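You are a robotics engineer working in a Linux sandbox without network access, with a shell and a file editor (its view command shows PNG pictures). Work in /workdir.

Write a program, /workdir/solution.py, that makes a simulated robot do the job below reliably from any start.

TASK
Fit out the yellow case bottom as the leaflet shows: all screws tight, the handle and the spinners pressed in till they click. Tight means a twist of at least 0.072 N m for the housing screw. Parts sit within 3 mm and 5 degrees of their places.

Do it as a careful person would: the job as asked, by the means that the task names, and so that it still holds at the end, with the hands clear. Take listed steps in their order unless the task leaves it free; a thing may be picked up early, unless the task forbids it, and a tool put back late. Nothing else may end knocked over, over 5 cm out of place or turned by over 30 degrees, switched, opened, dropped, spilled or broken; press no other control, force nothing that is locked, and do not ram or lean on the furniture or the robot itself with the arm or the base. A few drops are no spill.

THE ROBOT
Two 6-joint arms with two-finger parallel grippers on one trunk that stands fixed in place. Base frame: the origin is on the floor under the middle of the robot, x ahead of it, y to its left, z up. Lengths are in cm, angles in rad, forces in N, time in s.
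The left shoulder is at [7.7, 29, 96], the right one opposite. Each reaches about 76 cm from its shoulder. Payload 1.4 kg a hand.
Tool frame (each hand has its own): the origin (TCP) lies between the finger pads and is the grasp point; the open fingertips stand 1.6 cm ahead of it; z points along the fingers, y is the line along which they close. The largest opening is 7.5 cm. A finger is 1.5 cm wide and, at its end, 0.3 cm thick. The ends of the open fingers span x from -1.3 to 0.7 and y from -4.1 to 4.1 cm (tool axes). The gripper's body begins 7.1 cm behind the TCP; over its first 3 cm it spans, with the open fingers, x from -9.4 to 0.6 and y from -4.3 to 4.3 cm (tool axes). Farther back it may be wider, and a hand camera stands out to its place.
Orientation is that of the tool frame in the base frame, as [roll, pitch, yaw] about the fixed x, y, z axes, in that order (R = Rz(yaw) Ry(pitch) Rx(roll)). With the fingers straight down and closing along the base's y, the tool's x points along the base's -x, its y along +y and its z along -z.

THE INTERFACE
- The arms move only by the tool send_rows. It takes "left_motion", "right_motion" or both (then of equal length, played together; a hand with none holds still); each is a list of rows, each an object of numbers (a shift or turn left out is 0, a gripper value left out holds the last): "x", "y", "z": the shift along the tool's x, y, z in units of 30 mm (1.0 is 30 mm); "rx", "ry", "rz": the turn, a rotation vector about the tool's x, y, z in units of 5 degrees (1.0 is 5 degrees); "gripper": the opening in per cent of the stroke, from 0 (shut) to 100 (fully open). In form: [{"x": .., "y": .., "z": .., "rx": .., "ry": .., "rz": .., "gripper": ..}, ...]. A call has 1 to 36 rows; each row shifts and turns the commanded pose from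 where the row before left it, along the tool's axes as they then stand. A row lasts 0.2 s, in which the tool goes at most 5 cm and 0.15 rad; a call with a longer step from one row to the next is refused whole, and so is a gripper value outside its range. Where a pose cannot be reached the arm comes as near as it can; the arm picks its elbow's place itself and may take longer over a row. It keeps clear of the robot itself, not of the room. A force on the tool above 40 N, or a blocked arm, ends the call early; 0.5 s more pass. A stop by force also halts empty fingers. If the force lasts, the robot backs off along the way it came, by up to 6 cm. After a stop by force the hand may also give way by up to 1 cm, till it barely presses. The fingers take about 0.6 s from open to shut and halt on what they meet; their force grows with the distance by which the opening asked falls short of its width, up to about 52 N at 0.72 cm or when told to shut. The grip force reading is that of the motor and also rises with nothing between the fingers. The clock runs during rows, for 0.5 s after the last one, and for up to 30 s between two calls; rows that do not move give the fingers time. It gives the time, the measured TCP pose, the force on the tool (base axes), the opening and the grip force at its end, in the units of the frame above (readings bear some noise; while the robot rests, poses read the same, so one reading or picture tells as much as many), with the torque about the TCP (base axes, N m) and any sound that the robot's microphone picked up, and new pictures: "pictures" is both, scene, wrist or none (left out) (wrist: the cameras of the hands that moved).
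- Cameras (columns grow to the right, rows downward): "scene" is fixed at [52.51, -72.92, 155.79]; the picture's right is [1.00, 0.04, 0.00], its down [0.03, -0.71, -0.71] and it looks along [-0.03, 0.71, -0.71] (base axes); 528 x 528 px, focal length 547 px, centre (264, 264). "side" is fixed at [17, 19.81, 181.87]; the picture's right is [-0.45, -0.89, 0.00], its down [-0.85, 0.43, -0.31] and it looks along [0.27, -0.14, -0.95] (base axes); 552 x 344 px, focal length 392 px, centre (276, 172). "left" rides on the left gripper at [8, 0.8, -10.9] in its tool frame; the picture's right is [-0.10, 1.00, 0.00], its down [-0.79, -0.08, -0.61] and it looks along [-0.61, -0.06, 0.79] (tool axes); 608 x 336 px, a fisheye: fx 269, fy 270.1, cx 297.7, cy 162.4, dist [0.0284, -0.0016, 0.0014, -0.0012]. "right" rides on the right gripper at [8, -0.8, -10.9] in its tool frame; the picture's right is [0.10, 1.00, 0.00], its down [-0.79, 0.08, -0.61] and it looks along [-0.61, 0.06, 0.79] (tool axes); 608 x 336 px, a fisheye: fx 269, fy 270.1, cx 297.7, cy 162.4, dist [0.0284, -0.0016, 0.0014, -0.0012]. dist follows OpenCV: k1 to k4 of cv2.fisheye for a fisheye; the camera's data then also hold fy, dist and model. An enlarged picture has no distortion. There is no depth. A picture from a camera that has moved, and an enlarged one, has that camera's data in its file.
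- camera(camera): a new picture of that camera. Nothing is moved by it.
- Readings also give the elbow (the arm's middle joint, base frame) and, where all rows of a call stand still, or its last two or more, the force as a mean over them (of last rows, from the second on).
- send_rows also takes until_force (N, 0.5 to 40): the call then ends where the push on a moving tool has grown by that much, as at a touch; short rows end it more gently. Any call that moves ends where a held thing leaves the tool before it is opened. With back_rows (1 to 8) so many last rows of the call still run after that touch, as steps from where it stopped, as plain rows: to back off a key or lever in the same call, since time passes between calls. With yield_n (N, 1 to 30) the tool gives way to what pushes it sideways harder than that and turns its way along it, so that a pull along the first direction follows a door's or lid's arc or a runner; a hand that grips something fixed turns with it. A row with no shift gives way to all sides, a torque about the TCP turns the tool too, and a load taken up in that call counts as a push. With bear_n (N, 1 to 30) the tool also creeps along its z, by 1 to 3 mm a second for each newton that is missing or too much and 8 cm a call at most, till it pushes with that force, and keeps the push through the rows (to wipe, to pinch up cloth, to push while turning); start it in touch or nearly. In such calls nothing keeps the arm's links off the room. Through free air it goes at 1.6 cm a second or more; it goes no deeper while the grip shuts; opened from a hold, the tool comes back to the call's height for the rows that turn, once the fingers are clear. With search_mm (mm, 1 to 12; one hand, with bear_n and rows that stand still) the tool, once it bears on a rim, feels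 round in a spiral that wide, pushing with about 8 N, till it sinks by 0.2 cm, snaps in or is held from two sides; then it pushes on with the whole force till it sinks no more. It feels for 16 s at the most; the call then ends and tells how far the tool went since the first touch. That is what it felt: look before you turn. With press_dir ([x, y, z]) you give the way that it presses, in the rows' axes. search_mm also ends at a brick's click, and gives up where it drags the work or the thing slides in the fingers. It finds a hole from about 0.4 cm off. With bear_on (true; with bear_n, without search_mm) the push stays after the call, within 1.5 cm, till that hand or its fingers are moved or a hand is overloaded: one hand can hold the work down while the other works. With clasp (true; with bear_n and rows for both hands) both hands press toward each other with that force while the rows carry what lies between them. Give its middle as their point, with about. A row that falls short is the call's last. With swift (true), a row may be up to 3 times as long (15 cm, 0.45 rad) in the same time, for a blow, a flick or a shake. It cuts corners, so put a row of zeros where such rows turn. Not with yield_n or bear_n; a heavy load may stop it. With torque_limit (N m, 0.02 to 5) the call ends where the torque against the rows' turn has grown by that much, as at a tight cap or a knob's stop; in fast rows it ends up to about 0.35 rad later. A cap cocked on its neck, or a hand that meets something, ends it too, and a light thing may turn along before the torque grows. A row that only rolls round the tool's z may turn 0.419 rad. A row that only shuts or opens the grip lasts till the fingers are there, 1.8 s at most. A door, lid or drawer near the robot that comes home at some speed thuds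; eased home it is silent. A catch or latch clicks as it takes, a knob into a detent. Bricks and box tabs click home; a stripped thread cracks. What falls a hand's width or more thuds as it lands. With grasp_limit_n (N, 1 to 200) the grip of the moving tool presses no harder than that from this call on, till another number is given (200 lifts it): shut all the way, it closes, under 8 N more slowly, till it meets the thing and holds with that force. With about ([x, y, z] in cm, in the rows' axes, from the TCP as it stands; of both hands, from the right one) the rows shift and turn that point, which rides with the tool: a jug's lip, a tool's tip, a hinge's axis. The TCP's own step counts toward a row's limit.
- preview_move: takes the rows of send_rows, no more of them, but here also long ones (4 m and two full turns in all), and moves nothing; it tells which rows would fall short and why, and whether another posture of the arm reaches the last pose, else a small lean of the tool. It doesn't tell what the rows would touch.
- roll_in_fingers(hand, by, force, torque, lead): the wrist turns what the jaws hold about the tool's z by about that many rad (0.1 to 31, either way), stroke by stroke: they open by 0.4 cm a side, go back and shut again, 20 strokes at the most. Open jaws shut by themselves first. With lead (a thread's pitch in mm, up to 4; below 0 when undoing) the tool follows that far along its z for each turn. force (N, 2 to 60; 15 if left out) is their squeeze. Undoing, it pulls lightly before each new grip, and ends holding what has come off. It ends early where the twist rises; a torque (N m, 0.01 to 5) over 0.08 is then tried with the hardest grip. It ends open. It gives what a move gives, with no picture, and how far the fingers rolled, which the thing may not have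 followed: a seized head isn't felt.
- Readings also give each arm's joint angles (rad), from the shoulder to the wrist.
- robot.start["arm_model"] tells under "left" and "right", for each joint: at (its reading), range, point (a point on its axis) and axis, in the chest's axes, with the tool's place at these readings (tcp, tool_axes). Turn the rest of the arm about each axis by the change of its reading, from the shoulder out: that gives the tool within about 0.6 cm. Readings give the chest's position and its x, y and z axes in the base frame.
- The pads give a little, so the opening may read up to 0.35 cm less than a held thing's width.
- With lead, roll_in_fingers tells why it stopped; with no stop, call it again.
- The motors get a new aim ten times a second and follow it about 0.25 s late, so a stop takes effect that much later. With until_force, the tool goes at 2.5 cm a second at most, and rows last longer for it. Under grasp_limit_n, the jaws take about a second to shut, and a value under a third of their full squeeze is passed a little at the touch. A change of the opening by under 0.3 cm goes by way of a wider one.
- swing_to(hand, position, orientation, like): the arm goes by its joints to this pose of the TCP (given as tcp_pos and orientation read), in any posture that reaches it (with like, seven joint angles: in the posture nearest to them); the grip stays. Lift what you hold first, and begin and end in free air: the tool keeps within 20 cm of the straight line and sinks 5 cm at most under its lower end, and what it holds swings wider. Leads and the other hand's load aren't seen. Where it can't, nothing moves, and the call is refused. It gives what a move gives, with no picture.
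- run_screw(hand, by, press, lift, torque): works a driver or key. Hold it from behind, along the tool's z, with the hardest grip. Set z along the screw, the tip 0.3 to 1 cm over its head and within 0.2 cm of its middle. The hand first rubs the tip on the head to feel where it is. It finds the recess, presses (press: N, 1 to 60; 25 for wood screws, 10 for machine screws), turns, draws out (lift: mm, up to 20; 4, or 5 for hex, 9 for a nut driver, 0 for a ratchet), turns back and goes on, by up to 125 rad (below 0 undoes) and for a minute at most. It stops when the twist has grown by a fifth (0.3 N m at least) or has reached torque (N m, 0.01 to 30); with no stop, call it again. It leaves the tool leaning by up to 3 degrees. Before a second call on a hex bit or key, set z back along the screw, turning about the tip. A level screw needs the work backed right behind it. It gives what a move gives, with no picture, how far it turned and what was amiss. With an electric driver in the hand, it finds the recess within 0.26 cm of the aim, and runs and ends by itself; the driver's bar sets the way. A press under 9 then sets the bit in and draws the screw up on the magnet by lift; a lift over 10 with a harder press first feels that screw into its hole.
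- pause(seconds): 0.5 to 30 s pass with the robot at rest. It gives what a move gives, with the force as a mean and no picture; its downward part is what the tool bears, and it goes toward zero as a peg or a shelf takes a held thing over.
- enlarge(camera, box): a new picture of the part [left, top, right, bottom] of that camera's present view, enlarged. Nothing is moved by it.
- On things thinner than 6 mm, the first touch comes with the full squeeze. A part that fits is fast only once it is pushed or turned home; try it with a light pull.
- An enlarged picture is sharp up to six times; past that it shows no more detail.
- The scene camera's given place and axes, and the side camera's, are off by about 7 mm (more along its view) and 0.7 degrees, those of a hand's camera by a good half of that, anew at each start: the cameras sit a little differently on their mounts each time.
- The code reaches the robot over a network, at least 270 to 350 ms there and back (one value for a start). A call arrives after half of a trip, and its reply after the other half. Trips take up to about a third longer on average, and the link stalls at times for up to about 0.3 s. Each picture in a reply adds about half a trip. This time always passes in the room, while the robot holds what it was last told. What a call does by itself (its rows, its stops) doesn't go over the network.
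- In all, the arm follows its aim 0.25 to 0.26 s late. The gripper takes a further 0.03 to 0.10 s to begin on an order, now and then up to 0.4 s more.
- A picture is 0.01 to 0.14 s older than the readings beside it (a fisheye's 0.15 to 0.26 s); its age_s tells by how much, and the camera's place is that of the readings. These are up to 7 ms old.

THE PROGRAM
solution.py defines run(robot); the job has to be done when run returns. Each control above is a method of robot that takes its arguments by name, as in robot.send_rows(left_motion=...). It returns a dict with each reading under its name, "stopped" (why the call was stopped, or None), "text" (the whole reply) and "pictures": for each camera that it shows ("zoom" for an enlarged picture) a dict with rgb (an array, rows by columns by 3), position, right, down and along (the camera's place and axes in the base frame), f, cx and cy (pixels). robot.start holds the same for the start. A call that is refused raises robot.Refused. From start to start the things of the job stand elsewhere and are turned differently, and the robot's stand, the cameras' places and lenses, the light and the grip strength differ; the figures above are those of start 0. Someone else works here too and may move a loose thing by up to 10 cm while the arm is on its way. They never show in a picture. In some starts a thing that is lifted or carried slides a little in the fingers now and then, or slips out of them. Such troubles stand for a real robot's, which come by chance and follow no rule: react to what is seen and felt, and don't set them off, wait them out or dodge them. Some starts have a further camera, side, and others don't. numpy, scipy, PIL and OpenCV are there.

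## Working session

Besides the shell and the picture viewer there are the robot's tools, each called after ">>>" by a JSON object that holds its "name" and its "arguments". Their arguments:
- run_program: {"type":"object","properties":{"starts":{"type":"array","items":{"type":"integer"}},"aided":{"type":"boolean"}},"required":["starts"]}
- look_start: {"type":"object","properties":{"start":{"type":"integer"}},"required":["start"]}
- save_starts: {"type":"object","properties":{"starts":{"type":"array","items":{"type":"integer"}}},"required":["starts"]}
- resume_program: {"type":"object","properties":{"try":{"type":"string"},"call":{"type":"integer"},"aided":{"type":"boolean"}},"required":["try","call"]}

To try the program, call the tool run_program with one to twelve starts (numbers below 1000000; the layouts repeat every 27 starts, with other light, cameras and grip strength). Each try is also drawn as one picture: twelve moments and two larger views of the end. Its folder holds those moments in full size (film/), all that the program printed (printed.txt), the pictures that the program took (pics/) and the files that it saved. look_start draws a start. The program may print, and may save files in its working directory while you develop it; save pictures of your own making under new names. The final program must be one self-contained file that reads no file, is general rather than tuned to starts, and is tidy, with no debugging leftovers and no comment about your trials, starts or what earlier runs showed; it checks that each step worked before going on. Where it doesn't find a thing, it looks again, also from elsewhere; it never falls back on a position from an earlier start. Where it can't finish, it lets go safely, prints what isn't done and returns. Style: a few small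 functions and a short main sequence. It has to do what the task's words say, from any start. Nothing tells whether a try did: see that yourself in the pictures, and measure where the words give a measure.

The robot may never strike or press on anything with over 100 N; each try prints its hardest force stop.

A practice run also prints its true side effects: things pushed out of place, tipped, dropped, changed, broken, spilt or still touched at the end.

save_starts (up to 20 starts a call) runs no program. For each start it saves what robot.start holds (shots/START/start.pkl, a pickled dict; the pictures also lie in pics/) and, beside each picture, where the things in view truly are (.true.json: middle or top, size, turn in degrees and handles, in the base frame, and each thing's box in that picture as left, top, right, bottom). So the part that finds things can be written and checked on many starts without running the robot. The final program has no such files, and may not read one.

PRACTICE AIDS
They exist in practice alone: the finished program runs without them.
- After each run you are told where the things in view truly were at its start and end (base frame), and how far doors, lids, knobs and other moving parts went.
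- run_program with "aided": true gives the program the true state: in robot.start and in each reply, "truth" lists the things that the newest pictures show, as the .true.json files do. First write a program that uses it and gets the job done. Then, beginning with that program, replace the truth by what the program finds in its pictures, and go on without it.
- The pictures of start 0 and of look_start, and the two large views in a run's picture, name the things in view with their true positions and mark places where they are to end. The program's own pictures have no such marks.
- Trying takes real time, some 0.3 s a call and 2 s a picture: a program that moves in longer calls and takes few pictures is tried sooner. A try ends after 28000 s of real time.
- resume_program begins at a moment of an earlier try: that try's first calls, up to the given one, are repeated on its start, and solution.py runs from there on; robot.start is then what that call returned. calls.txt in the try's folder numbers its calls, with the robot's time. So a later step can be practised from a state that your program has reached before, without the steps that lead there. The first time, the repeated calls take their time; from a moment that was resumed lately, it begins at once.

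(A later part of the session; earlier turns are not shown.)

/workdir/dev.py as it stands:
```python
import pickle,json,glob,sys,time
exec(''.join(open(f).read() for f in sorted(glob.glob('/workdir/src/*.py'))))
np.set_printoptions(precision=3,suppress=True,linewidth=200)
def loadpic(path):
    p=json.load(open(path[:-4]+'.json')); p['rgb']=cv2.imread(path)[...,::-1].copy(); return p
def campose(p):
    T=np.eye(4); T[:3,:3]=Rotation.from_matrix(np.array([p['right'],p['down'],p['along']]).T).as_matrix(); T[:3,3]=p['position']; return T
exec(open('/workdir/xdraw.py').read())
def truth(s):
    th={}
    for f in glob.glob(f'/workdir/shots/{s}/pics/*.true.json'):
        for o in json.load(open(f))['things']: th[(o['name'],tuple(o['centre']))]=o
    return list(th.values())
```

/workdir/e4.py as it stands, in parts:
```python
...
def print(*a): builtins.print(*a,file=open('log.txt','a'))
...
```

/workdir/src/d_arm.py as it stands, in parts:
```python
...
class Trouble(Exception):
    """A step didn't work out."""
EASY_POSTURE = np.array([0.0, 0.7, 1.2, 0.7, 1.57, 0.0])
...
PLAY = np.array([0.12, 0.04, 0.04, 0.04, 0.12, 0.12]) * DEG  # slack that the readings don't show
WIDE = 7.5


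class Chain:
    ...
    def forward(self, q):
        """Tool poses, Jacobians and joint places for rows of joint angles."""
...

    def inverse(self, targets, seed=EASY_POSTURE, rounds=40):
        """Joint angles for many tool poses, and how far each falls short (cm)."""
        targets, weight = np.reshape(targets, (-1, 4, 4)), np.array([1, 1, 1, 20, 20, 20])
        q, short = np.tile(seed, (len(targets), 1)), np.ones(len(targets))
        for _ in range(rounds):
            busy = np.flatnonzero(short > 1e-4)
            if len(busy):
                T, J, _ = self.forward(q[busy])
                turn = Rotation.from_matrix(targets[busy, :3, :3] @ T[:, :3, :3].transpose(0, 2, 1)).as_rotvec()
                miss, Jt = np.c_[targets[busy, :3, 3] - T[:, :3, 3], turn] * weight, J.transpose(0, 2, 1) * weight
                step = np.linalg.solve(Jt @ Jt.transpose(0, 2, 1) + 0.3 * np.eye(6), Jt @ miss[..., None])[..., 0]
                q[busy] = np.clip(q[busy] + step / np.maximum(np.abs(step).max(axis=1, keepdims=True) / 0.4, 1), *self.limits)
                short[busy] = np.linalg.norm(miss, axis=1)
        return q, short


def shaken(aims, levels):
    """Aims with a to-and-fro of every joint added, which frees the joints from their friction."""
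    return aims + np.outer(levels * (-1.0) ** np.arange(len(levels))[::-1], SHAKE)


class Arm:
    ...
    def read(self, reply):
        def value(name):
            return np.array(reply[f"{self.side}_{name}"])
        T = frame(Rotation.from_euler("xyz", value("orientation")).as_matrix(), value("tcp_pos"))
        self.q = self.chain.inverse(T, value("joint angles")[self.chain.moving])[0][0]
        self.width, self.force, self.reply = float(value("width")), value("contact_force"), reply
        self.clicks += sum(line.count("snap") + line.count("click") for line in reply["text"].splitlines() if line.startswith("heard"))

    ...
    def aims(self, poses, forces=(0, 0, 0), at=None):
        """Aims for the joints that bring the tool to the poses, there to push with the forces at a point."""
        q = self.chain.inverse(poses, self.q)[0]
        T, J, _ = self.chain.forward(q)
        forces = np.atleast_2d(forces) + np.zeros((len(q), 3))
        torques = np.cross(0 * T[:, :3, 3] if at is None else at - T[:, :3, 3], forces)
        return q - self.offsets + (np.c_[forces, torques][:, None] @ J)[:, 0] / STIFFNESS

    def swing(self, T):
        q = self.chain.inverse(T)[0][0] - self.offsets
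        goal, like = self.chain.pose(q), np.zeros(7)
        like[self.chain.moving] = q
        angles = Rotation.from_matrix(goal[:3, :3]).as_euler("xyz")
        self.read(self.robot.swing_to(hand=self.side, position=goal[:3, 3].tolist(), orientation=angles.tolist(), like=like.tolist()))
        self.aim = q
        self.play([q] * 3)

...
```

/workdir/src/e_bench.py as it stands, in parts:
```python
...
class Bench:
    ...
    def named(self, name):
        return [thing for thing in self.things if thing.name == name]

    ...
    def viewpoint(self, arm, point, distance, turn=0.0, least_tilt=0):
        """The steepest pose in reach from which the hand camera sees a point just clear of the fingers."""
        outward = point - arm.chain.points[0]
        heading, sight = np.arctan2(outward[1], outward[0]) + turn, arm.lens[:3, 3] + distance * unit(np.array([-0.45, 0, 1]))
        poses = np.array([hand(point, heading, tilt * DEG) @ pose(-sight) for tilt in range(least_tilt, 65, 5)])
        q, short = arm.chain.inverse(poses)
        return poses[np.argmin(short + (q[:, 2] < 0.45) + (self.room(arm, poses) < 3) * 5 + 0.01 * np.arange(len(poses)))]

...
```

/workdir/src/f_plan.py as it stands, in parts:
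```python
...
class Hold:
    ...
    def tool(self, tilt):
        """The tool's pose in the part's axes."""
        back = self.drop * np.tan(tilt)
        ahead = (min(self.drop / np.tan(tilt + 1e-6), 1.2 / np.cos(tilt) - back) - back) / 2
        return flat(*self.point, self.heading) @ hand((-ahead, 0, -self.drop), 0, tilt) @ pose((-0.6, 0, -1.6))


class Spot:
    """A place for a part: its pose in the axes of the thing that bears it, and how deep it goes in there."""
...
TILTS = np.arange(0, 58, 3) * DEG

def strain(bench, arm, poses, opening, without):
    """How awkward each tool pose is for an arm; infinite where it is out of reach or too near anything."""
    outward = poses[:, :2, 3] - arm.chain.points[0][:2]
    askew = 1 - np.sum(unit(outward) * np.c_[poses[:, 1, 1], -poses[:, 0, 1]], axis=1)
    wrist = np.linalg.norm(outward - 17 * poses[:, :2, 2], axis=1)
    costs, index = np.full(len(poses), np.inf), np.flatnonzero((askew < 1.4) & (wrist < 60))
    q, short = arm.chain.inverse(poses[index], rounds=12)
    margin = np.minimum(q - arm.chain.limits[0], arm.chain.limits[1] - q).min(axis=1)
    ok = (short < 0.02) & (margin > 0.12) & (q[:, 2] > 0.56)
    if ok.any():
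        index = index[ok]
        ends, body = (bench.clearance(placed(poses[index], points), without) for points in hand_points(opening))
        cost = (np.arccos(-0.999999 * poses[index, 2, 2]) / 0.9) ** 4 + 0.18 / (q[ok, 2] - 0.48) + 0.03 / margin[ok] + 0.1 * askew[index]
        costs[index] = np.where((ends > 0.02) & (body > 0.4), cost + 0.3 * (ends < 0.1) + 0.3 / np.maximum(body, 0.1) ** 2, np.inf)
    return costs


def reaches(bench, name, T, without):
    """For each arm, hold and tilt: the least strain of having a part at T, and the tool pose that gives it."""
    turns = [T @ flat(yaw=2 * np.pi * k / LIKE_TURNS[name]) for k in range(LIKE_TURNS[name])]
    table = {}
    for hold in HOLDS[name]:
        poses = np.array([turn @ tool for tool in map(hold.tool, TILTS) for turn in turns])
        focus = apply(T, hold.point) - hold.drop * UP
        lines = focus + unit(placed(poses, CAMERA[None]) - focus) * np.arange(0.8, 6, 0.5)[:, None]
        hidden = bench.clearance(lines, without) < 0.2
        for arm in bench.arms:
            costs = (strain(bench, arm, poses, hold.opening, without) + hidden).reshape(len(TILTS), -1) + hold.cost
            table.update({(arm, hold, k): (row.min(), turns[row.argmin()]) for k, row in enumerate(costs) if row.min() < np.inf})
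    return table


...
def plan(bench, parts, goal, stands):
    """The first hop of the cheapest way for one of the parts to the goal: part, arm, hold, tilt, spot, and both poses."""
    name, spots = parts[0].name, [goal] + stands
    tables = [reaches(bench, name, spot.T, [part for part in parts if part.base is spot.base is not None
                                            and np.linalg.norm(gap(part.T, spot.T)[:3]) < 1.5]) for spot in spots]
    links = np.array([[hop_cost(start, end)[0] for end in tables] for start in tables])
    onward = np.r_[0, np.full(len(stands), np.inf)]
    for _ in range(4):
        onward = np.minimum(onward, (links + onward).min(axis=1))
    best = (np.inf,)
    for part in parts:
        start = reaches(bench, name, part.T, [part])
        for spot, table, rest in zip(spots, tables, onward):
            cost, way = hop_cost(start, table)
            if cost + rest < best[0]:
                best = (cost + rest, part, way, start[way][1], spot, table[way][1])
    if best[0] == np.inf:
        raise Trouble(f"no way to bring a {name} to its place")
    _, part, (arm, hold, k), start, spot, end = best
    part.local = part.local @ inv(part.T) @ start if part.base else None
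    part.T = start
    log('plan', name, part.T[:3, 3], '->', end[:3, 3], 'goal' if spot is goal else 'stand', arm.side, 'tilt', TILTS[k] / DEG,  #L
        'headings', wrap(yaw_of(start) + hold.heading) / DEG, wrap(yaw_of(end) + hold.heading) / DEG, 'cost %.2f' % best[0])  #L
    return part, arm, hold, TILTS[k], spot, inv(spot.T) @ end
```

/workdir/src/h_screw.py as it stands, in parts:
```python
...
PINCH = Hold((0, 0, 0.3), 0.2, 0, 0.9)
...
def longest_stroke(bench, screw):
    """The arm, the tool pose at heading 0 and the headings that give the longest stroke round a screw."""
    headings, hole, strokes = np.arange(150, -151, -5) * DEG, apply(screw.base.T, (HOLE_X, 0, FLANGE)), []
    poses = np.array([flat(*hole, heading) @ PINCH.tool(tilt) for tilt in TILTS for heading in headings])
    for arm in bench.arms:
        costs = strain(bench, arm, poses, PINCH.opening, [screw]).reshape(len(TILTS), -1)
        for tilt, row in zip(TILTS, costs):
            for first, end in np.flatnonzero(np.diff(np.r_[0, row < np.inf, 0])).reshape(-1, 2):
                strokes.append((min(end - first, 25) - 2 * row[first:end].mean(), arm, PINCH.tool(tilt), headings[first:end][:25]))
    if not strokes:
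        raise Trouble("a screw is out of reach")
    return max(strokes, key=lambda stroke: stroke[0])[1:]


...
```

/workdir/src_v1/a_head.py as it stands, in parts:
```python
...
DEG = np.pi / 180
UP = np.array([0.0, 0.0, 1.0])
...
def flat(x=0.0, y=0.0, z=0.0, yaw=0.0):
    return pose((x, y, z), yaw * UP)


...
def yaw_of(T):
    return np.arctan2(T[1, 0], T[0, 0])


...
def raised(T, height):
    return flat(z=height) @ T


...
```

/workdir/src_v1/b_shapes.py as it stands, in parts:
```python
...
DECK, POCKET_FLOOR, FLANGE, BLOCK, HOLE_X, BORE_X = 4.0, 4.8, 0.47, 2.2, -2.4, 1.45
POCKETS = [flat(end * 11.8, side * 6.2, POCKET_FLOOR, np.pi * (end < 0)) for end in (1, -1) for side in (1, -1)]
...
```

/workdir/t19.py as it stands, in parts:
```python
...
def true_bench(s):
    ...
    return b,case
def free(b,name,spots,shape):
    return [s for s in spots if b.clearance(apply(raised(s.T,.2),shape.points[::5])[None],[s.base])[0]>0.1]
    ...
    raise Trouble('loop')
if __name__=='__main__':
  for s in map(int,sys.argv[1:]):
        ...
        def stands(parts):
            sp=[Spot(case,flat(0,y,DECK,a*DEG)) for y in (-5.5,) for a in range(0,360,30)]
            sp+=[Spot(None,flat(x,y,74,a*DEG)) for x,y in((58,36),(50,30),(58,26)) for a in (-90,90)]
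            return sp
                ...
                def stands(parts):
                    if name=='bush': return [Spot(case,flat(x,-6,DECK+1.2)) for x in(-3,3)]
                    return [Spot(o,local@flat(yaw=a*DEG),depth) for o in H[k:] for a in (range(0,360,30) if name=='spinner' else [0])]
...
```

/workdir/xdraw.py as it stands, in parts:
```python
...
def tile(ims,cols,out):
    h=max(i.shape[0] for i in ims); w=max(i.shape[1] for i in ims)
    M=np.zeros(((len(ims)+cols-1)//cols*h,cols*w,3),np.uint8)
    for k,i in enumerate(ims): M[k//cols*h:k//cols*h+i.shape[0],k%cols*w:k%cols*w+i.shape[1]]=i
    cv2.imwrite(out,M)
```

View /workdir/pics/m.png

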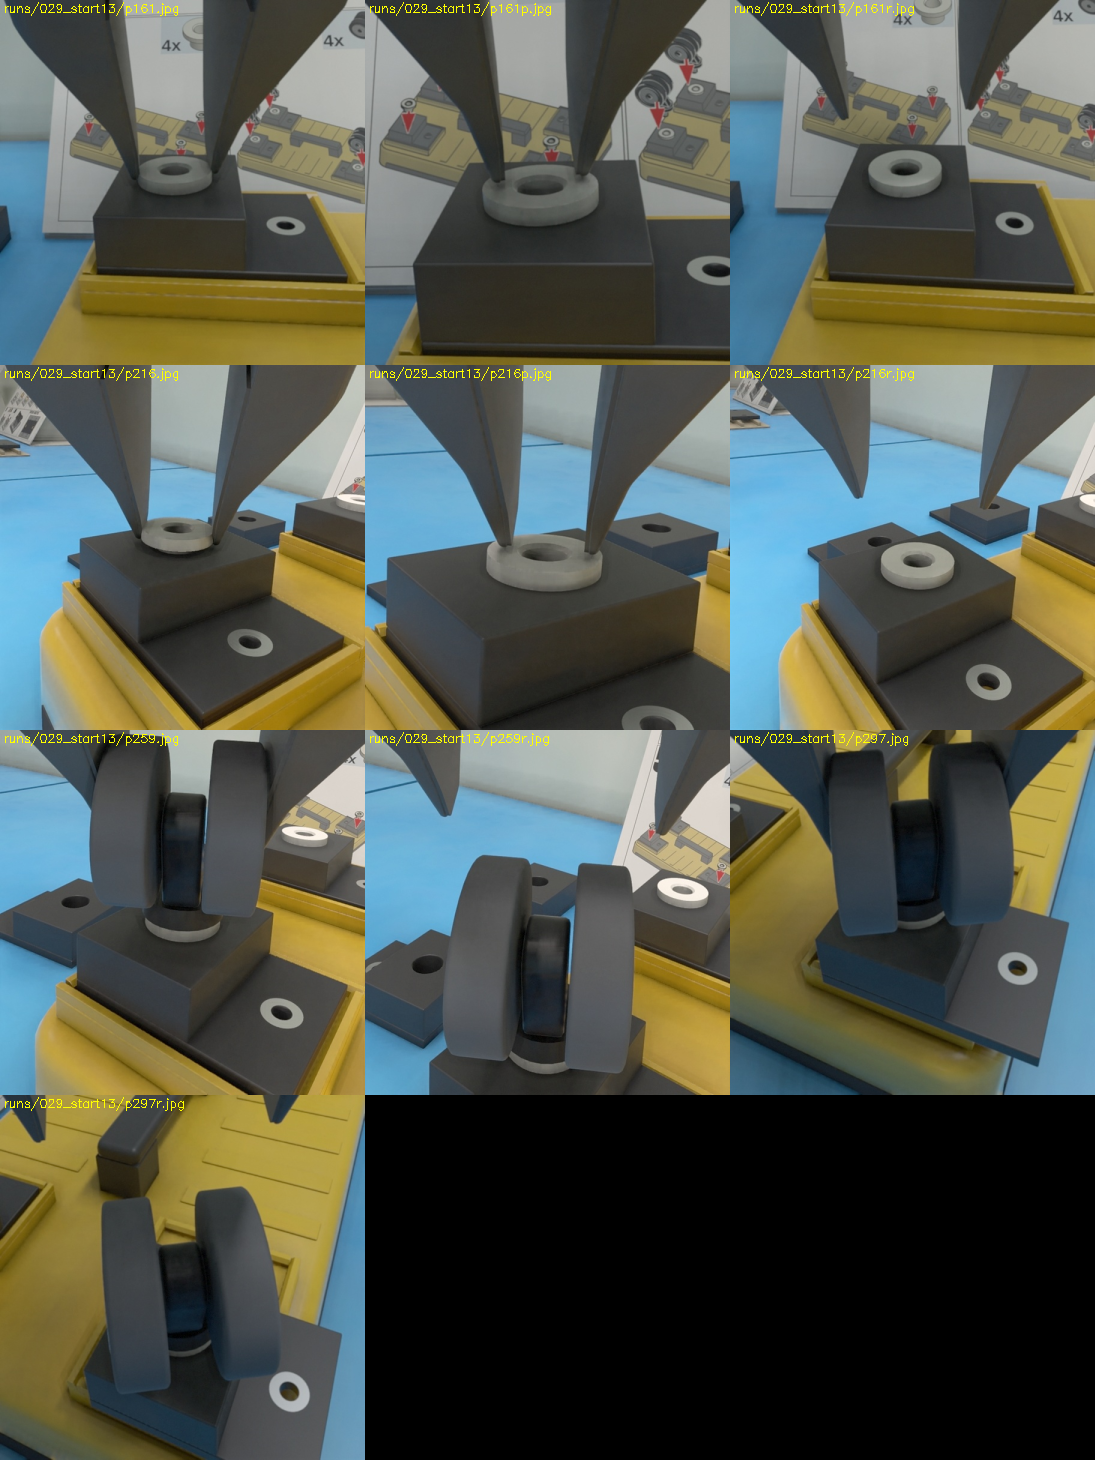

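```bash
cd /workdir && python3 - <<'E'
s=open('src/d_arm.py').read()
old=s[s.index('    def inverse(self'):s.index('def shaken')]
new='''    def inverse(self, targets, seed=EASY_POSTURE, rounds=40, elbow=0.0):
        """Joint angles for many tool poses, with the elbow bent by so much at least, and how far each falls short (cm)."""
        targets, weight = np.reshape(targets, (-1, 4, 4)), np.array([1, 1, 1, 20, 20, 20])
        q, short, change = np.tile(seed, (len(targets), 1)), np.ones(len(targets)), np.ones(len(targets))
        low, high = np.where(np.arange(6) == 2, elbow, self.limits[0]), self.limits[1]
        for _ in range(rounds):
            busy = np.flatnonzero(change > 1e-5)
            if len(busy):
                T, J, _ = self.forward(q[busy])
                turn = Rotation.from_matrix(targets[busy, :3, :3] @ T[:, :3, :3].transpose(0, 2, 1)).as_rotvec()
                miss, Jt = np.c_[targets[busy, :3, 3] - T[:, :3, 3], turn] * weight, J.transpose(0, 2, 1) * weight
                for _ in range(2):
                    step = np.linalg.solve(Jt @ Jt.transpose(0, 2, 1) + 0.3 * np.eye(6), Jt @ miss[..., None])[..., 0]
                    Jt = Jt * np.where(step < 0, q[busy] > low, q[busy] < high)[..., None]
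                change[busy], short[busy] = np.abs(step).max(axis=1), np.linalg.norm(miss, axis=1)
                q[busy] = np.clip(q[busy] + step / np.maximum(change[busy, None] / 0.4, 1), low, high)
        return q, short


'''
s=s.replace(old,new)
s=s.replace("q = self.chain.inverse(poses, self.q)[0]\n","q = self.chain.inverse(poses, self.q, elbow=STRETCHED)[0]\n")
s=s.replace("q = self.chain.inverse(T)[0][0] - self.offsets","q = self.chain.inverse(T, elbow=STRETCHED)[0][0] - self.offsets")
s=s.replace("WIDE = 7.5\n","STRETCHED = 0.55  # elbow angle under which the arm is hard to steer\nWIDE = 7.5\n")
open('src/d_arm.py','w').write(s)
s=open('src/e_bench.py').read()
s=s.replace("""        q, short = arm.chain.inverse(poses)
        return poses[np.argmin(short + (q[:, 2] < 0.45) + (self.room""","""        short = arm.chain.inverse(poses, elbow=STRETCHED)[1]
        return poses[np.argmin(short + (self.room""")
open('src/e_bench.py','w').write(s)
s=open('src/f_plan.py').read()
old=s[s.index('    q, short = arm.chain.inverse(poses[index], rounds=12)'):s.index('    if ok.any():')]
new='''    q, short = arm.chain.inverse(np.r_[poses[index], raised(poses[index], rise)], rounds=12, elbow=STRETCHED)
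    q, short = q.reshape(2, -1, 6), short.reshape(2, -1).max(axis=0)
    margin, elbow = np.minimum(q - arm.chain.limits[0], arm.chain.limits[1] - q).min(axis=(0, 2)), q[..., 2].min(axis=0)
    ok = (short < 0.02) & (margin > 0.12) & (elbow > STRETCHED + 0.05)
'''
s=s.replace(old,new).replace("0.18 / (q[ok, 2] - 0.48)","0.18 / (elbow[ok] - 0.5)")
s=s.replace('''def strain(bench, arm, poses, opening, without):
    """How awkward each tool pose is for an arm; infinite where it is out of reach or too near anything."""''','''def strain(bench, arm, poses, rise, opening, without):
    """How awkward it is for an arm to rise from each tool pose; infinite where that is out of reach or too near anything."""''')
s=s.replace("strain(bench, arm, poses, hold.opening, without)","strain(bench, arm, poses, 1 - SHAPE_LOW[name], hold.opening, without)")
s=s.replace("1 - SHAPE_LOW[name]","rise").replace("def reaches(bench, name, T, without):","def reaches(bench, name, T, rise, without):")
s=s.replace("tables = [reaches(bench, name, spot.T, [part","tables = [reaches(bench, name, spot.T, spot.depth + 1, [part")
s=s.replace("start = reaches(bench, name, part.T, [part])","start = reaches(bench, name, part.T, goal.depth + 1, [part])")
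open('src/f_plan.py','w').write(s)
s=open('src/h_screw.py').read()
s=s.replace("strain(bench, arm, poses, PINCH.opening","strain(bench, arm, poses, 0.5, PINCH.opening")
open('src/h_screw.py','w').write(s)
E
cat > t33.py <<'E'
# plan the whole job on true layouts with the real stands()
_t=open('t19.py').read(); exec(_t[:_t.index("def free")])
LAST=[None]
def log(*a): LAST[0]=a
def bring(b,name,goal,out):
    for hop in range(5):
        parts=[p for p in b.named(name) if not p.fitted]
        part,arm,hold,tilt,spot,turn=plan(b,parts,goal,stands(b,name))
        q=arm.chain.inverse(np.array([part.T@hold.tool(tilt),spot.T@turn@hold.tool(tilt)]))[0]
        out.append('%s%s t%.0f q%.2f/%.2f c%s'%(arm.side[0],'' if spot is goal else '*',tilt/DEG,*q[:,2],LAST[0][-1][5:]))
        part.T,part.base=spot.T@turn,spot.base; part.local=spot.local@turn
        if spot is goal: part.fitted=True; return part
    raise Trouble('loop')
for s in map(int,sys.argv[1:]):
    print('START',s); b,case=true_bench(s); t=time.time()
    try:
        out=[]; H=[bring(b,'housing',Spot(case,POCKETS[k],.4),out) for k in (2,3,0,1)]; print(' H',' | '.join(out)); out=[]
        for h in H:
            sc=bring(b,'screw',Spot(h,flat(HOLE_X,0,1.14),FLANGE),out); arm,tool,he=longest_stroke(b,sc)
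            q=arm.chain.inverse(np.array([flat(*sc.T[:3,3]-.7*UP,a)@tool for a in he]))[0]
            out[-1]+=' [%s t%.0f %.0f..%.0f q%.2f-%.2f]'%(arm.side[0],np.arccos(-tool[2,2])/DEG,he[0]/DEG,he[-1]/DEG,q[:,2].min(),q[:,2].max())
        print(' S',' | '.join(out)); out=[]
        bring(b,'handle',Spot(case,flat(z=DECK),.9),out); print(' G',' | '.join(out)); out=[]
        B=[bring(b,'bush',Spot(h,flat(BORE_X,0,BLOCK+.3),.9),out) for h in H]; print(' B',' | '.join(out)); out=[]
        for x in B: x.local=flat(BORE_X,0,BLOCK); x.T=x.base.T@x.local
        for x in B: bring(b,'spinner',Spot(x,flat(z=.4),1.8),out)
        print(' P',' | '.join(out))
    except Trouble as e: print(out,'TROUBLE',e)
    print(' time %.0f'%(time.time()-t),flush=True)
E
export OMP_NUM_THREADS=1; (python3 t33.py 0 1 3 4 5 6 > /tmp/a.txt 2>&1 &  python3 t33.py 8 9 10 11 12 13 > /tmp/b.txt 2>&1; wait); cat /tmp/a.txt /tmp/b.txt
```

```text
START 0
 H l t30 q1.90/1.08 c1.77 | l t36 q0.84/2.00 c2.26 | l* t24 q1.81/1.28 c3.63 | r t33 q1.29/1.07 c2.04 | l t33 q1.37/0.87 c3.30
 S l t42 q0.83/1.42 c2.84 [l t45 45..-10 q0.68-1.50] | r t36 q2.57/0.99 c2.11 [l t6 15..-105 q1.13-1.25] | r t33 q2.55/0.97 c2.00 [l t51 -10..-70 q0.72-1.11] | r t18 q2.26/1.34 c1.48 [r t18 135..15 q0.95-1.34]
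 G l t36 q1.96/0.79 c2.73
 B l t42 q0.91/1.47 c3.03 | r t42 q2.33/0.94 c2.87 | r t33 q2.19/1.10 c2.19 | r t24 q1.98/1.62 c1.52
 P r* t15 q1.29/0.97 c4.38 | l t36 q1.01/1.21 c2.25 | r* t27 q1.06/1.42 c4.05 | l t33 q1.09/1.41 c2.09 | r t33 q1.20/0.99 c2.27 | r t39 q0.91/1.88 c2.39
 time 57
START 1
 H l t33 q1.82/0.92 c2.05 | l t15 q1.47/1.16 c2.43 | l* t24 q1.20/0.98 c4.54 | r t36 q1.31/0.97 c2.24 | l* t42 q0.79/1.08 c6.42 | r t36 q0.81/1.77 c2.43
 S l t39 q1.06/1.09 c2.46 [l t42 30..-10 q0.66-1.20] | r t36 q2.57/0.90 c2.21 [l t18 15..-105 q1.03-1.30] | r t39 q2.63/0.99 c2.33 [l t54 -20..-55 q0.70-0.87] | r t21 q2.32/1.30 c1.52 [r t18 130..10 q0.72-1.20]
 G r t51 q0.96/0.79 c4.89
 B l t45 q0.87/1.32 c3.48 | r t42 q2.31/0.86 c2.98 | r t36 q2.22/0.99 c2.41 | r t24 q1.96/1.49 c1.84
 P r* t21 q1.08/1.19 c4.69 | l t42 q1.04/1.17 c2.63 | r* t24 q1.14/1.27 c4.44 | l t39 q1.01/1.26 c2.51 | r t39 q1.41/1.00 c2.49 | r t33 q1.01/1.66 c1.97
 time 57
START 3
 H l t27 q1.67/1.06 c1.73 | l t15 q1.37/1.46 c2.28 | l* t30 q1.21/1.25 c4.04 | r t36 q1.48/0.99 c2.16 | l* t51 q0.72/1.97 c7.33 | r t21 q0.80/0.89 c3.27
 S l t36 q0.97/1.28 c2.26 [l t39 45..0 q0.65-1.36] | r t33 q2.52/1.03 c1.93 [l t6 20..-100 q1.13-1.23] | r t36 q2.59/0.90 c2.24 [l t51 -5..-60 q0.68-0.94] | r t21 q2.31/1.36 c1.50 [r t18 135..15 q0.80-1.26]
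 G l t36 q1.96/0.89 c2.44
 B l t45 q0.88/1.63 c3.49 | r t36 q2.20/0.90 c2.52 | r t36 q2.15/0.99 c2.44 | r t24 q1.92/1.51 c1.66
 P r* t42 q1.92/0.88 c4.99 | l t27 q1.15/0.99 c2.32 | r* t39 q1.39/1.02 c4.15 | l t18 q1.46/1.44 c1.66 | r t39 q1.43/1.00 c2.49 | r t36 q0.88/1.76 c2.27
 time 65
START 4
 H l t33 q1.74/1.05 c1.92 | l t15 q1.57/1.26 c2.28 | l* t24 q1.19/1.19 c4.25 | r t33 q1.19/0.94 c2.18 | l* t39 q0.92/1.11 c4.92 | r t36 q0.91/1.79 c2.24
 S l t42 q0.93/1.31 c2.72 [l t45 40..-10 q0.65-1.39] | r t39 q2.56/0.99 c2.28 [l t6 10..-110 q0.98-1.14] | r t36 q2.56/0.94 c2.19 [l t51 -10..-65 q0.64-0.99] | r t21 q2.28/1.35 c1.50 [r t18 135..15 q0.79-1.25]
 G l t45 q1.90/0.73 c3.84
 B l t42 q0.83/1.36 c3.69 | r t45 q2.36/0.93 c3.17 | r t33 q1.98/0.99 c2.42 | r t36 q2.20/1.85 c2.35
 P r* t24 q1.25/1.35 c4.10 | l t36 q1.05/1.06 c2.30 | r* t21 q1.25/1.27 c3.89 | l t36 q1.05/1.85 c2.06 | r t36 q1.39/0.99 c2.34 | r t30 q1.10/1.63 c1.80
 time 60
START 5
 H l t30 q1.87/0.92 c1.92 | l t12 q1.61/1.23 c2.40 | l* t27 q1.22/1.14 c3.92 | r t33 q1.34/0.96 c2.09 | l* t42 q0.88/1.20 c5.94 | r t33 q0.88/1.78 c2.15
 S l t33 q1.48/0.95 c2.09 [l t42 35..-5 q0.65-1.28] | l t30 q1.14/1.71 c1.80 [l t18 15..-105 q1.14-1.38] | r t36 q2.57/0.98 c2.14 [l t54 -20..-60 q0.72-0.96] | r t21 q2.24/1.39 c1.49 [r t18 135..15 q0.86-1.30]
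 G l t45 q1.90/0.78 c3.59
 B l t48 q0.75/1.50 c3.93 | r t39 q2.23/0.89 c2.75 | r t36 q2.18/1.10 c2.41 | r t24 q1.89/1.57 c1.83
 P r* t24 q1.19/1.36 c4.34 | l t39 q0.95/1.18 c2.51 | r* t21 q1.18/1.28 c4.22 | l t39 q0.95/1.91 c2.35 | r t36 q1.33/1.00 c2.35 | r t30 q1.06/1.66 c1.82
 time 61
START 6
 H l t30 q1.83/1.06 c1.80 | l t27 q1.08/1.79 c1.69 | l* t24 q1.57/1.25 c3.68 | r t33 q1.32/1.08 c2.02 | l t36 q1.34/0.93 c2.37
 S l t36 q0.92/1.21 c2.33 [l t39 40..-10 q0.64-1.31] | r t36 q2.55/1.02 c2.08 [l t6 15..-105 q1.10-1.22] | r t33 q2.52/0.98 c1.99 [l t51 -10..-70 q0.66-1.07] | r t21 q2.29/1.44 c1.48 [r t18 135..15 q0.96-1.35]
 G l t39 q1.94/0.82 c2.83
 B l t42 q0.83/1.46 c3.18 | r t42 q2.33/0.97 c2.86 | r t30 q2.08/0.98 c2.33 | r t36 q2.26/1.92 c2.46
 P r* t21 q1.32/1.36 c3.97 | l t36 q1.09/1.19 c2.18 | r* t18 q1.31/1.30 c3.91 | l t33 q1.04/1.40 c2.12 | r t33 q1.40/1.00 c2.18 | r t27 q1.11/1.64 c1.74
 time 54
START 8
 H l t33 q2.12/0.97 c1.96 | l t12 q1.64/1.16 c2.50 | l* t27 q1.41/1.07 c3.96 | r t36 q1.38/1.02 c2.17 | l* t54 q0.74/2.01 c9.92 | l* t33 q1.45/0.90 c4.46 | r t36 q0.88/1.81 c2.29
 S l t42 q0.87/1.22 c2.82 [l t45 35..-5 q0.63-1.30] | r t36 q2.55/1.01 c2.09 [l t18 15..-105 q1.06-1.31] | r t36 q2.56/0.91 c2.22 [r t45 5..-30 q0.65-1.24] | r t21 q2.25/1.35 c1.50 [r t18 130..10 q0.81-1.25]
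 G r t48 q0.85/0.76 c4.74
 B l t45 q0.84/1.36 c3.47 | r t39 q2.22/0.84 c2.82 | r t36 q2.14/1.04 c2.42 | r t24 q2.03/1.52 c1.96
 P r* t24 q1.51/1.31 c4.36 | l t42 q1.00/1.20 c2.65 | r* t27 q1.27/1.38 c4.29 | l t42 q1.00/1.92 c2.51 | r t39 q1.51/1.05 c2.44 | r t36 q1.01/1.76 c2.10
 time 62
START 9
 H l t39 q2.22/0.89 c2.38 | l t24 q1.32/1.34 c1.63 | l* t30 q1.83/0.96 c3.61 | r t27 q1.47/1.22 c1.74 | l* t33 q1.18/1.10 c3.56 | r t18 q1.35/1.74 c1.54
 S r t39 q2.49/0.87 c2.45 [r t45 70..-10 q0.65-1.13] | r t24 q2.42/1.20 c1.59 [l t18 10..-110 q0.66-1.01] | r t27 q2.43/1.14 c1.69 [r t21 55..-20 q0.67-0.87] | r t15 q2.14/1.60 c1.41 [r t6 125..5 q1.35-1.50]
 G r t30 q1.16/1.00 c2.06
 B r t45 q2.23/0.88 c3.25 | r t24 q1.84/0.95 c1.83 | r t24 q1.74/1.09 c1.83 | r t24 q1.65/1.87 c1.71
['r* t39 q1.70/0.95 c5.43'] TROUBLE no way to bring a spinner to its place
 time 48
START 10
 H l t30 q1.55/1.16 c1.80 | l* t0 q1.26/0.99 c3.79 | l t24 q1.05/1.73 c1.77 | l* t27 q1.36/1.17 c3.90 | r t36 q1.49/1.04 c2.13 | l* t48 q0.70/2.00 c7.63 | r t21 q0.83/0.93 c3.16
 S l t39 q0.87/1.36 c2.53 [l t42 45..0 q0.69-1.43] | r t33 q2.51/1.04 c1.92 [l t6 20..-100 q1.12-1.22] | r t36 q2.58/0.94 c2.18 [l t51 -5..-60 q0.67-0.94] | r t21 q2.27/1.38 c1.49 [r t18 135..15 q0.85-1.29]
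 G l t36 q1.96/0.87 c2.48
 B r* t27 q2.05/1.16 c3.58 | l t24 q1.44/0.92 c1.91 | r t36 q2.28/0.91 c2.52 | r t36 q2.20/1.03 c2.38 | r t24 q1.98/1.54 c1.63
 P r* t21 q1.16/1.22 c4.43 | l t39 q0.93/1.37 c2.48 | r* t39 q1.32/1.02 c4.23 | l t18 q1.46/1.43 c1.66 | r t39 q1.45/1.04 c2.43 | r t30 q1.00/1.64 c1.89
 time 73
START 11
 H l t30 q1.83/1.08 c1.77 | l t36 q0.84/1.98 c2.27 | l* t24 q1.66/1.16 c3.70 | r t33 q1.36/1.02 c2.04 | l t42 q0.75/0.92 c3.90
 S l t36 q1.01/1.21 c2.25 [l t39 40..-5 q0.64-1.30] | r t33 q2.50/0.96 c1.99 [l t6 15..-105 q1.08-1.20] | r t33 q2.51/0.90 c2.08 [l t51 -5..-65 q0.66-0.99] | r t21 q2.27/1.42 c1.48 [r t18 135..15 q0.92-1.33]
 G l t39 q1.94/0.84 c2.77
 B l t45 q0.81/1.53 c3.41 | r t39 q2.28/0.93 c2.66 | r t33 q2.17/1.03 c2.24 | r t24 q1.97/1.60 c1.51
 P r* t24 q1.31/1.39 c4.06 | l t36 q0.95/1.21 c2.32 | r* t27 q1.04/1.46 c4.06 | l t36 q0.95/1.92 c2.17 | r t36 q1.24/1.05 c2.35 | r t39 q0.87/1.88 c2.45
 time 58
START 12
 H l t30 q1.44/0.97 c1.94 | l t15 q1.54/1.30 c2.25 | l* t45 q0.90/1.72 c4.94 | r t33 q1.30/1.07 c2.03 | l* t39 q0.79/1.19 c5.63 | r t33 q0.97/1.80 c2.04
 S l t45 q0.79/1.33 c3.22 [l t45 40..-10 q0.69-1.43] | r t36 q2.54/1.00 c2.09 [l t6 10..-110 q1.02-1.17] | r t33 q2.47/0.97 c2.00 [l t51 -10..-65 q0.71-1.01] | r t21 q2.21/1.43 c1.48 [r t18 135..15 q0.94-1.34]
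 G l t42 q2.14/0.76 c3.25
 B l t42 q0.88/1.40 c3.16 | r t42 q2.36/0.95 c2.86 | r t33 q2.22/1.10 c2.18 | r t24 q2.02/1.62 c1.48
 P r* t18 q1.08/1.28 c4.23 | l t36 q1.05/1.11 c2.26 | r* t24 q1.11/1.39 c4.10 | l t33 q1.00/1.33 c2.19 | r t33 q1.22/0.99 c2.25 | r t33 q0.98/1.76 c1.98
 time 61
START 13
 H l t30 q1.96/0.92 c1.92 | l t39 q0.92/1.98 c2.32 | l* t27 q1.61/1.21 c3.77 | r t33 q1.33/1.04 c2.06 | l t39 q1.11/0.83 c2.69
 S l t36 q1.09/1.09 c2.25 [l t42 35..-10 q0.67-1.30] | r t36 q2.61/1.04 c2.07 [l t6 15..-105 q0.95-1.10] | r t33 q2.58/0.93 c2.05 [l t51 -10..-60 q0.67-0.90] | r t18 q2.28/1.33 c1.48 [r t18 135..15 q0.92-1.33]
 G l t45 q1.90/0.77 c3.64
 B l t48 q0.80/1.49 c3.76 | r t39 q2.22/0.86 c2.80 | r t33 q2.09/1.05 c2.28 | r t24 q1.99/1.61 c2.04
 P r* t9 q1.24/0.96 c4.71 | l t39 q0.91/1.18 c2.58 | r* t24 q1.17/1.39 c4.16 | l t36 q1.00/1.34 c2.31 | r t36 q1.41/1.07 c2.26 | r t33 q0.96/1.75 c2.22
 time 50
```

```bash
cd /workdir && cat > t34.py <<'E'
_t=open('t19.py').read(); exec(_t[:_t.index("def free")])
def full(s):
    b,case=true_bench(s); H=b.named('housing'); B=b.named('bush')
    for h,x,k in zip(H,B,(2,3,0,1)): h.base,h.local,h.T,h.fitted=case,POCKETS[k],case.T@POCKETS[k],True; x.base,x.local,x.fitted=h,flat(BORE_X,0,BLOCK),True; x.T=h.T@x.local
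    g=b.named('handle')[0]; g.base=case; g.T=case.T@flat(z=DECK)
    return b,case,H,B
if __name__=='__main__':
  for s in map(int,sys.argv[1:]):
    b,case,H,B=full(s); print('START',s,case.T[:2,3],yaw_of(case.T)/DEG)
    for x in B:
        tb=reaches(b,'spinner',x.T@flat(z=.4),2.8,[])
        print(x.T[:2,3],sorted([(round(v[0],1),k[0].side[0],round(k[1].heading/DEG),round(TILTS[k[2]]/DEG)) for k,v in tb.items()])[:8])
E
python3 t34.py 9 14 15 16 | sed 's/np.float64//g'
```

```text
START 9 [54.6 -9.5] -95.0
[61.931  3.159] [((1.0), 'l', -90, 42), ((1.0), 'l', -90, 45), ((1.1), 'l', -90, 48), ((1.3), 'l', -90, 51), ((1.4), 'l', -90, 39), ((1.6), 'l', -90, 54), ((2.2), 'l', -90, 57)]
[49.578  4.24 ] [((0.3), 'l', -90, 24), ((0.3), 'l', -90, 27), ((0.4), 'l', -90, 18), ((0.4), 'l', -90, 21), ((0.4), 'l', -90, 30), ((0.4), 'l', -90, 33), ((0.4), 'l', -90, 36), ((0.5), 'l', -90, 15)]
[ 59.622 -23.24 ] [((0.4), 'r', 90, 27), ((0.4), 'r', 90, 30), ((0.4), 'r', 90, 33), ((0.5), 'r', 90, 24), ((0.5), 'r', 90, 36), ((0.5), 'r', 90, 39), ((0.6), 'r', 90, 42), ((0.8), 'r', 90, 21)]
[ 47.269 -22.159] [((0.2), 'r', 90, 12), ((0.2), 'r', 90, 15), ((0.2), 'r', 90, 18), ((0.2), 'r', 90, 21), ((0.2), 'r', 90, 24), ((0.2), 'r', 90, 27), ((0.3), 'r', 90, 3), ((0.3), 'r', 90, 6)]
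START 14 [54.7  2.1] -85.0
[59.722 15.84 ] [((0.5), 'l', -90, 30), ((0.5), 'l', -90, 33), ((0.5), 'l', -90, 36), ((0.6), 'l', -90, 27), ((0.6), 'l', -90, 39), ((0.7), 'l', -90, 42), ((0.8), 'l', -90, 45), ((0.9), 'l', -90, 24)]
[47.369 14.759] [((0.2), 'l', -90, 18), ((0.2), 'l', -90, 21), ((0.2), 'l', -90, 24), ((0.3), 'l', -90, 6), ((0.3), 'l', -90, 9), ((0.3), 'l', -90, 12), ((0.3), 'l', -90, 15), ((0.3), 'l', -90, 27)]
[ 62.031 -10.559] [((0.7), 'r', 90, 36), ((0.7), 'r', 90, 39), ((0.8), 'r', 90, 42), ((0.9), 'r', 90, 45), ((1.0), 'r', 90, 33), ((1.0), 'r', 90, 48), ((1.2), 'r', 90, 51), ((1.5), 'r', 90, 54)]
[ 49.678 -11.64 ] [((0.3), 'r', 90, 15), ((0.3), 'r', 90, 18), ((0.3), 'r', 90, 21), ((0.3), 'r', 90, 24), ((0.3), 'r', 90, 27), ((0.3), 'r', 90, 30), ((0.4), 'r', 90, 12), ((0.4), 'r', 90, 33)]
START 15 [54.6 -0.3] -91.0
[61.03 12.84] [((0.6), 'l', -90, 33), ((0.6), 'l', -90, 36), ((0.6), 'l', -90, 39), ((0.7), 'l', -90, 42), ((0.8), 'l', -90, 30), ((0.8), 'l', -90, 45), ((1.0), 'l', -90, 48), ((1.2), 'l', -90, 51)]
[48.632 13.056] [((0.3), 'l', -90, 12), ((0.3), 'l', -90, 15), ((0.3), 'l', -90, 18), ((0.3), 'l', -90, 21), ((0.3), 'l', -90, 24), ((0.3), 'l', -90, 27), ((0.3), 'l', -90, 30), ((0.3), 'l', -90, 33)]
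[ 60.568 -13.656] [((0.6), 'r', 90, 30), ((0.6), 'r', 90, 33), ((0.6), 'r', 90, 36), ((0.6), 'r', 90, 39), ((0.7), 'r', 90, 42), ((0.8), 'r', 90, 45), ((1.0), 'r', 90, 27), ((1.0), 'r', 90, 48)]
[ 48.17 -13.44] [((0.3), 'r', 90, 9), ((0.3), 'r', 90, 12), ((0.3), 'r', 90, 15), ((0.3), 'r', 90, 18), ((0.3), 'r', 90, 21), ((0.3), 'r', 90, 24), ((0.3), 'r', 90, 27), ((0.3), 'r', 90, 30)]
START 16 [54.4  2.6] -89.99999999999999
[60.6  15.85] [((0.5), 'l', -90, 33), ((0.5), 'l', -90, 36), ((0.6), 'l', -90, 30), ((0.6), 'l', -90, 39), ((0.7), 'l', -90, 27), ((0.7), 'l', -90, 42), ((0.8), 'l', -90, 45), ((1.0), 'l', -90, 48)]
[48.2  15.85] [((0.2), 'l', -90, 18), ((0.2), 'l', -90, 21), ((0.2), 'l', -90, 24), ((0.3), 'l', -90, 9), ((0.3), 'l', -90, 12), ((0.3), 'l', -90, 15), ((0.3), 'l', -90, 27), ((0.3), 'l', -90, 30)]
[ 60.6  -10.65] [((0.6), 'r', 90, 36), ((0.6), 'r', 90, 39), ((0.7), 'r', 90, 33), ((0.7), 'r', 90, 42), ((0.8), 'r', 90, 45), ((0.9), 'r', 90, 30), ((1.0), 'r', 90, 48), ((1.2), 'r', 90, 51)]
[ 48.2  -10.65] [((0.3), 'r', 90, 12), ((0.3), 'r', 90, 15), ((0.3), 'r', 90, 18), ((0.3), 'r', 90, 21), ((0.3), 'r', 90, 24), ((0.3), 'r', 90, 27), ((0.3), 'r', 90, 30), ((0.4), 'r', 90, 9)]
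```

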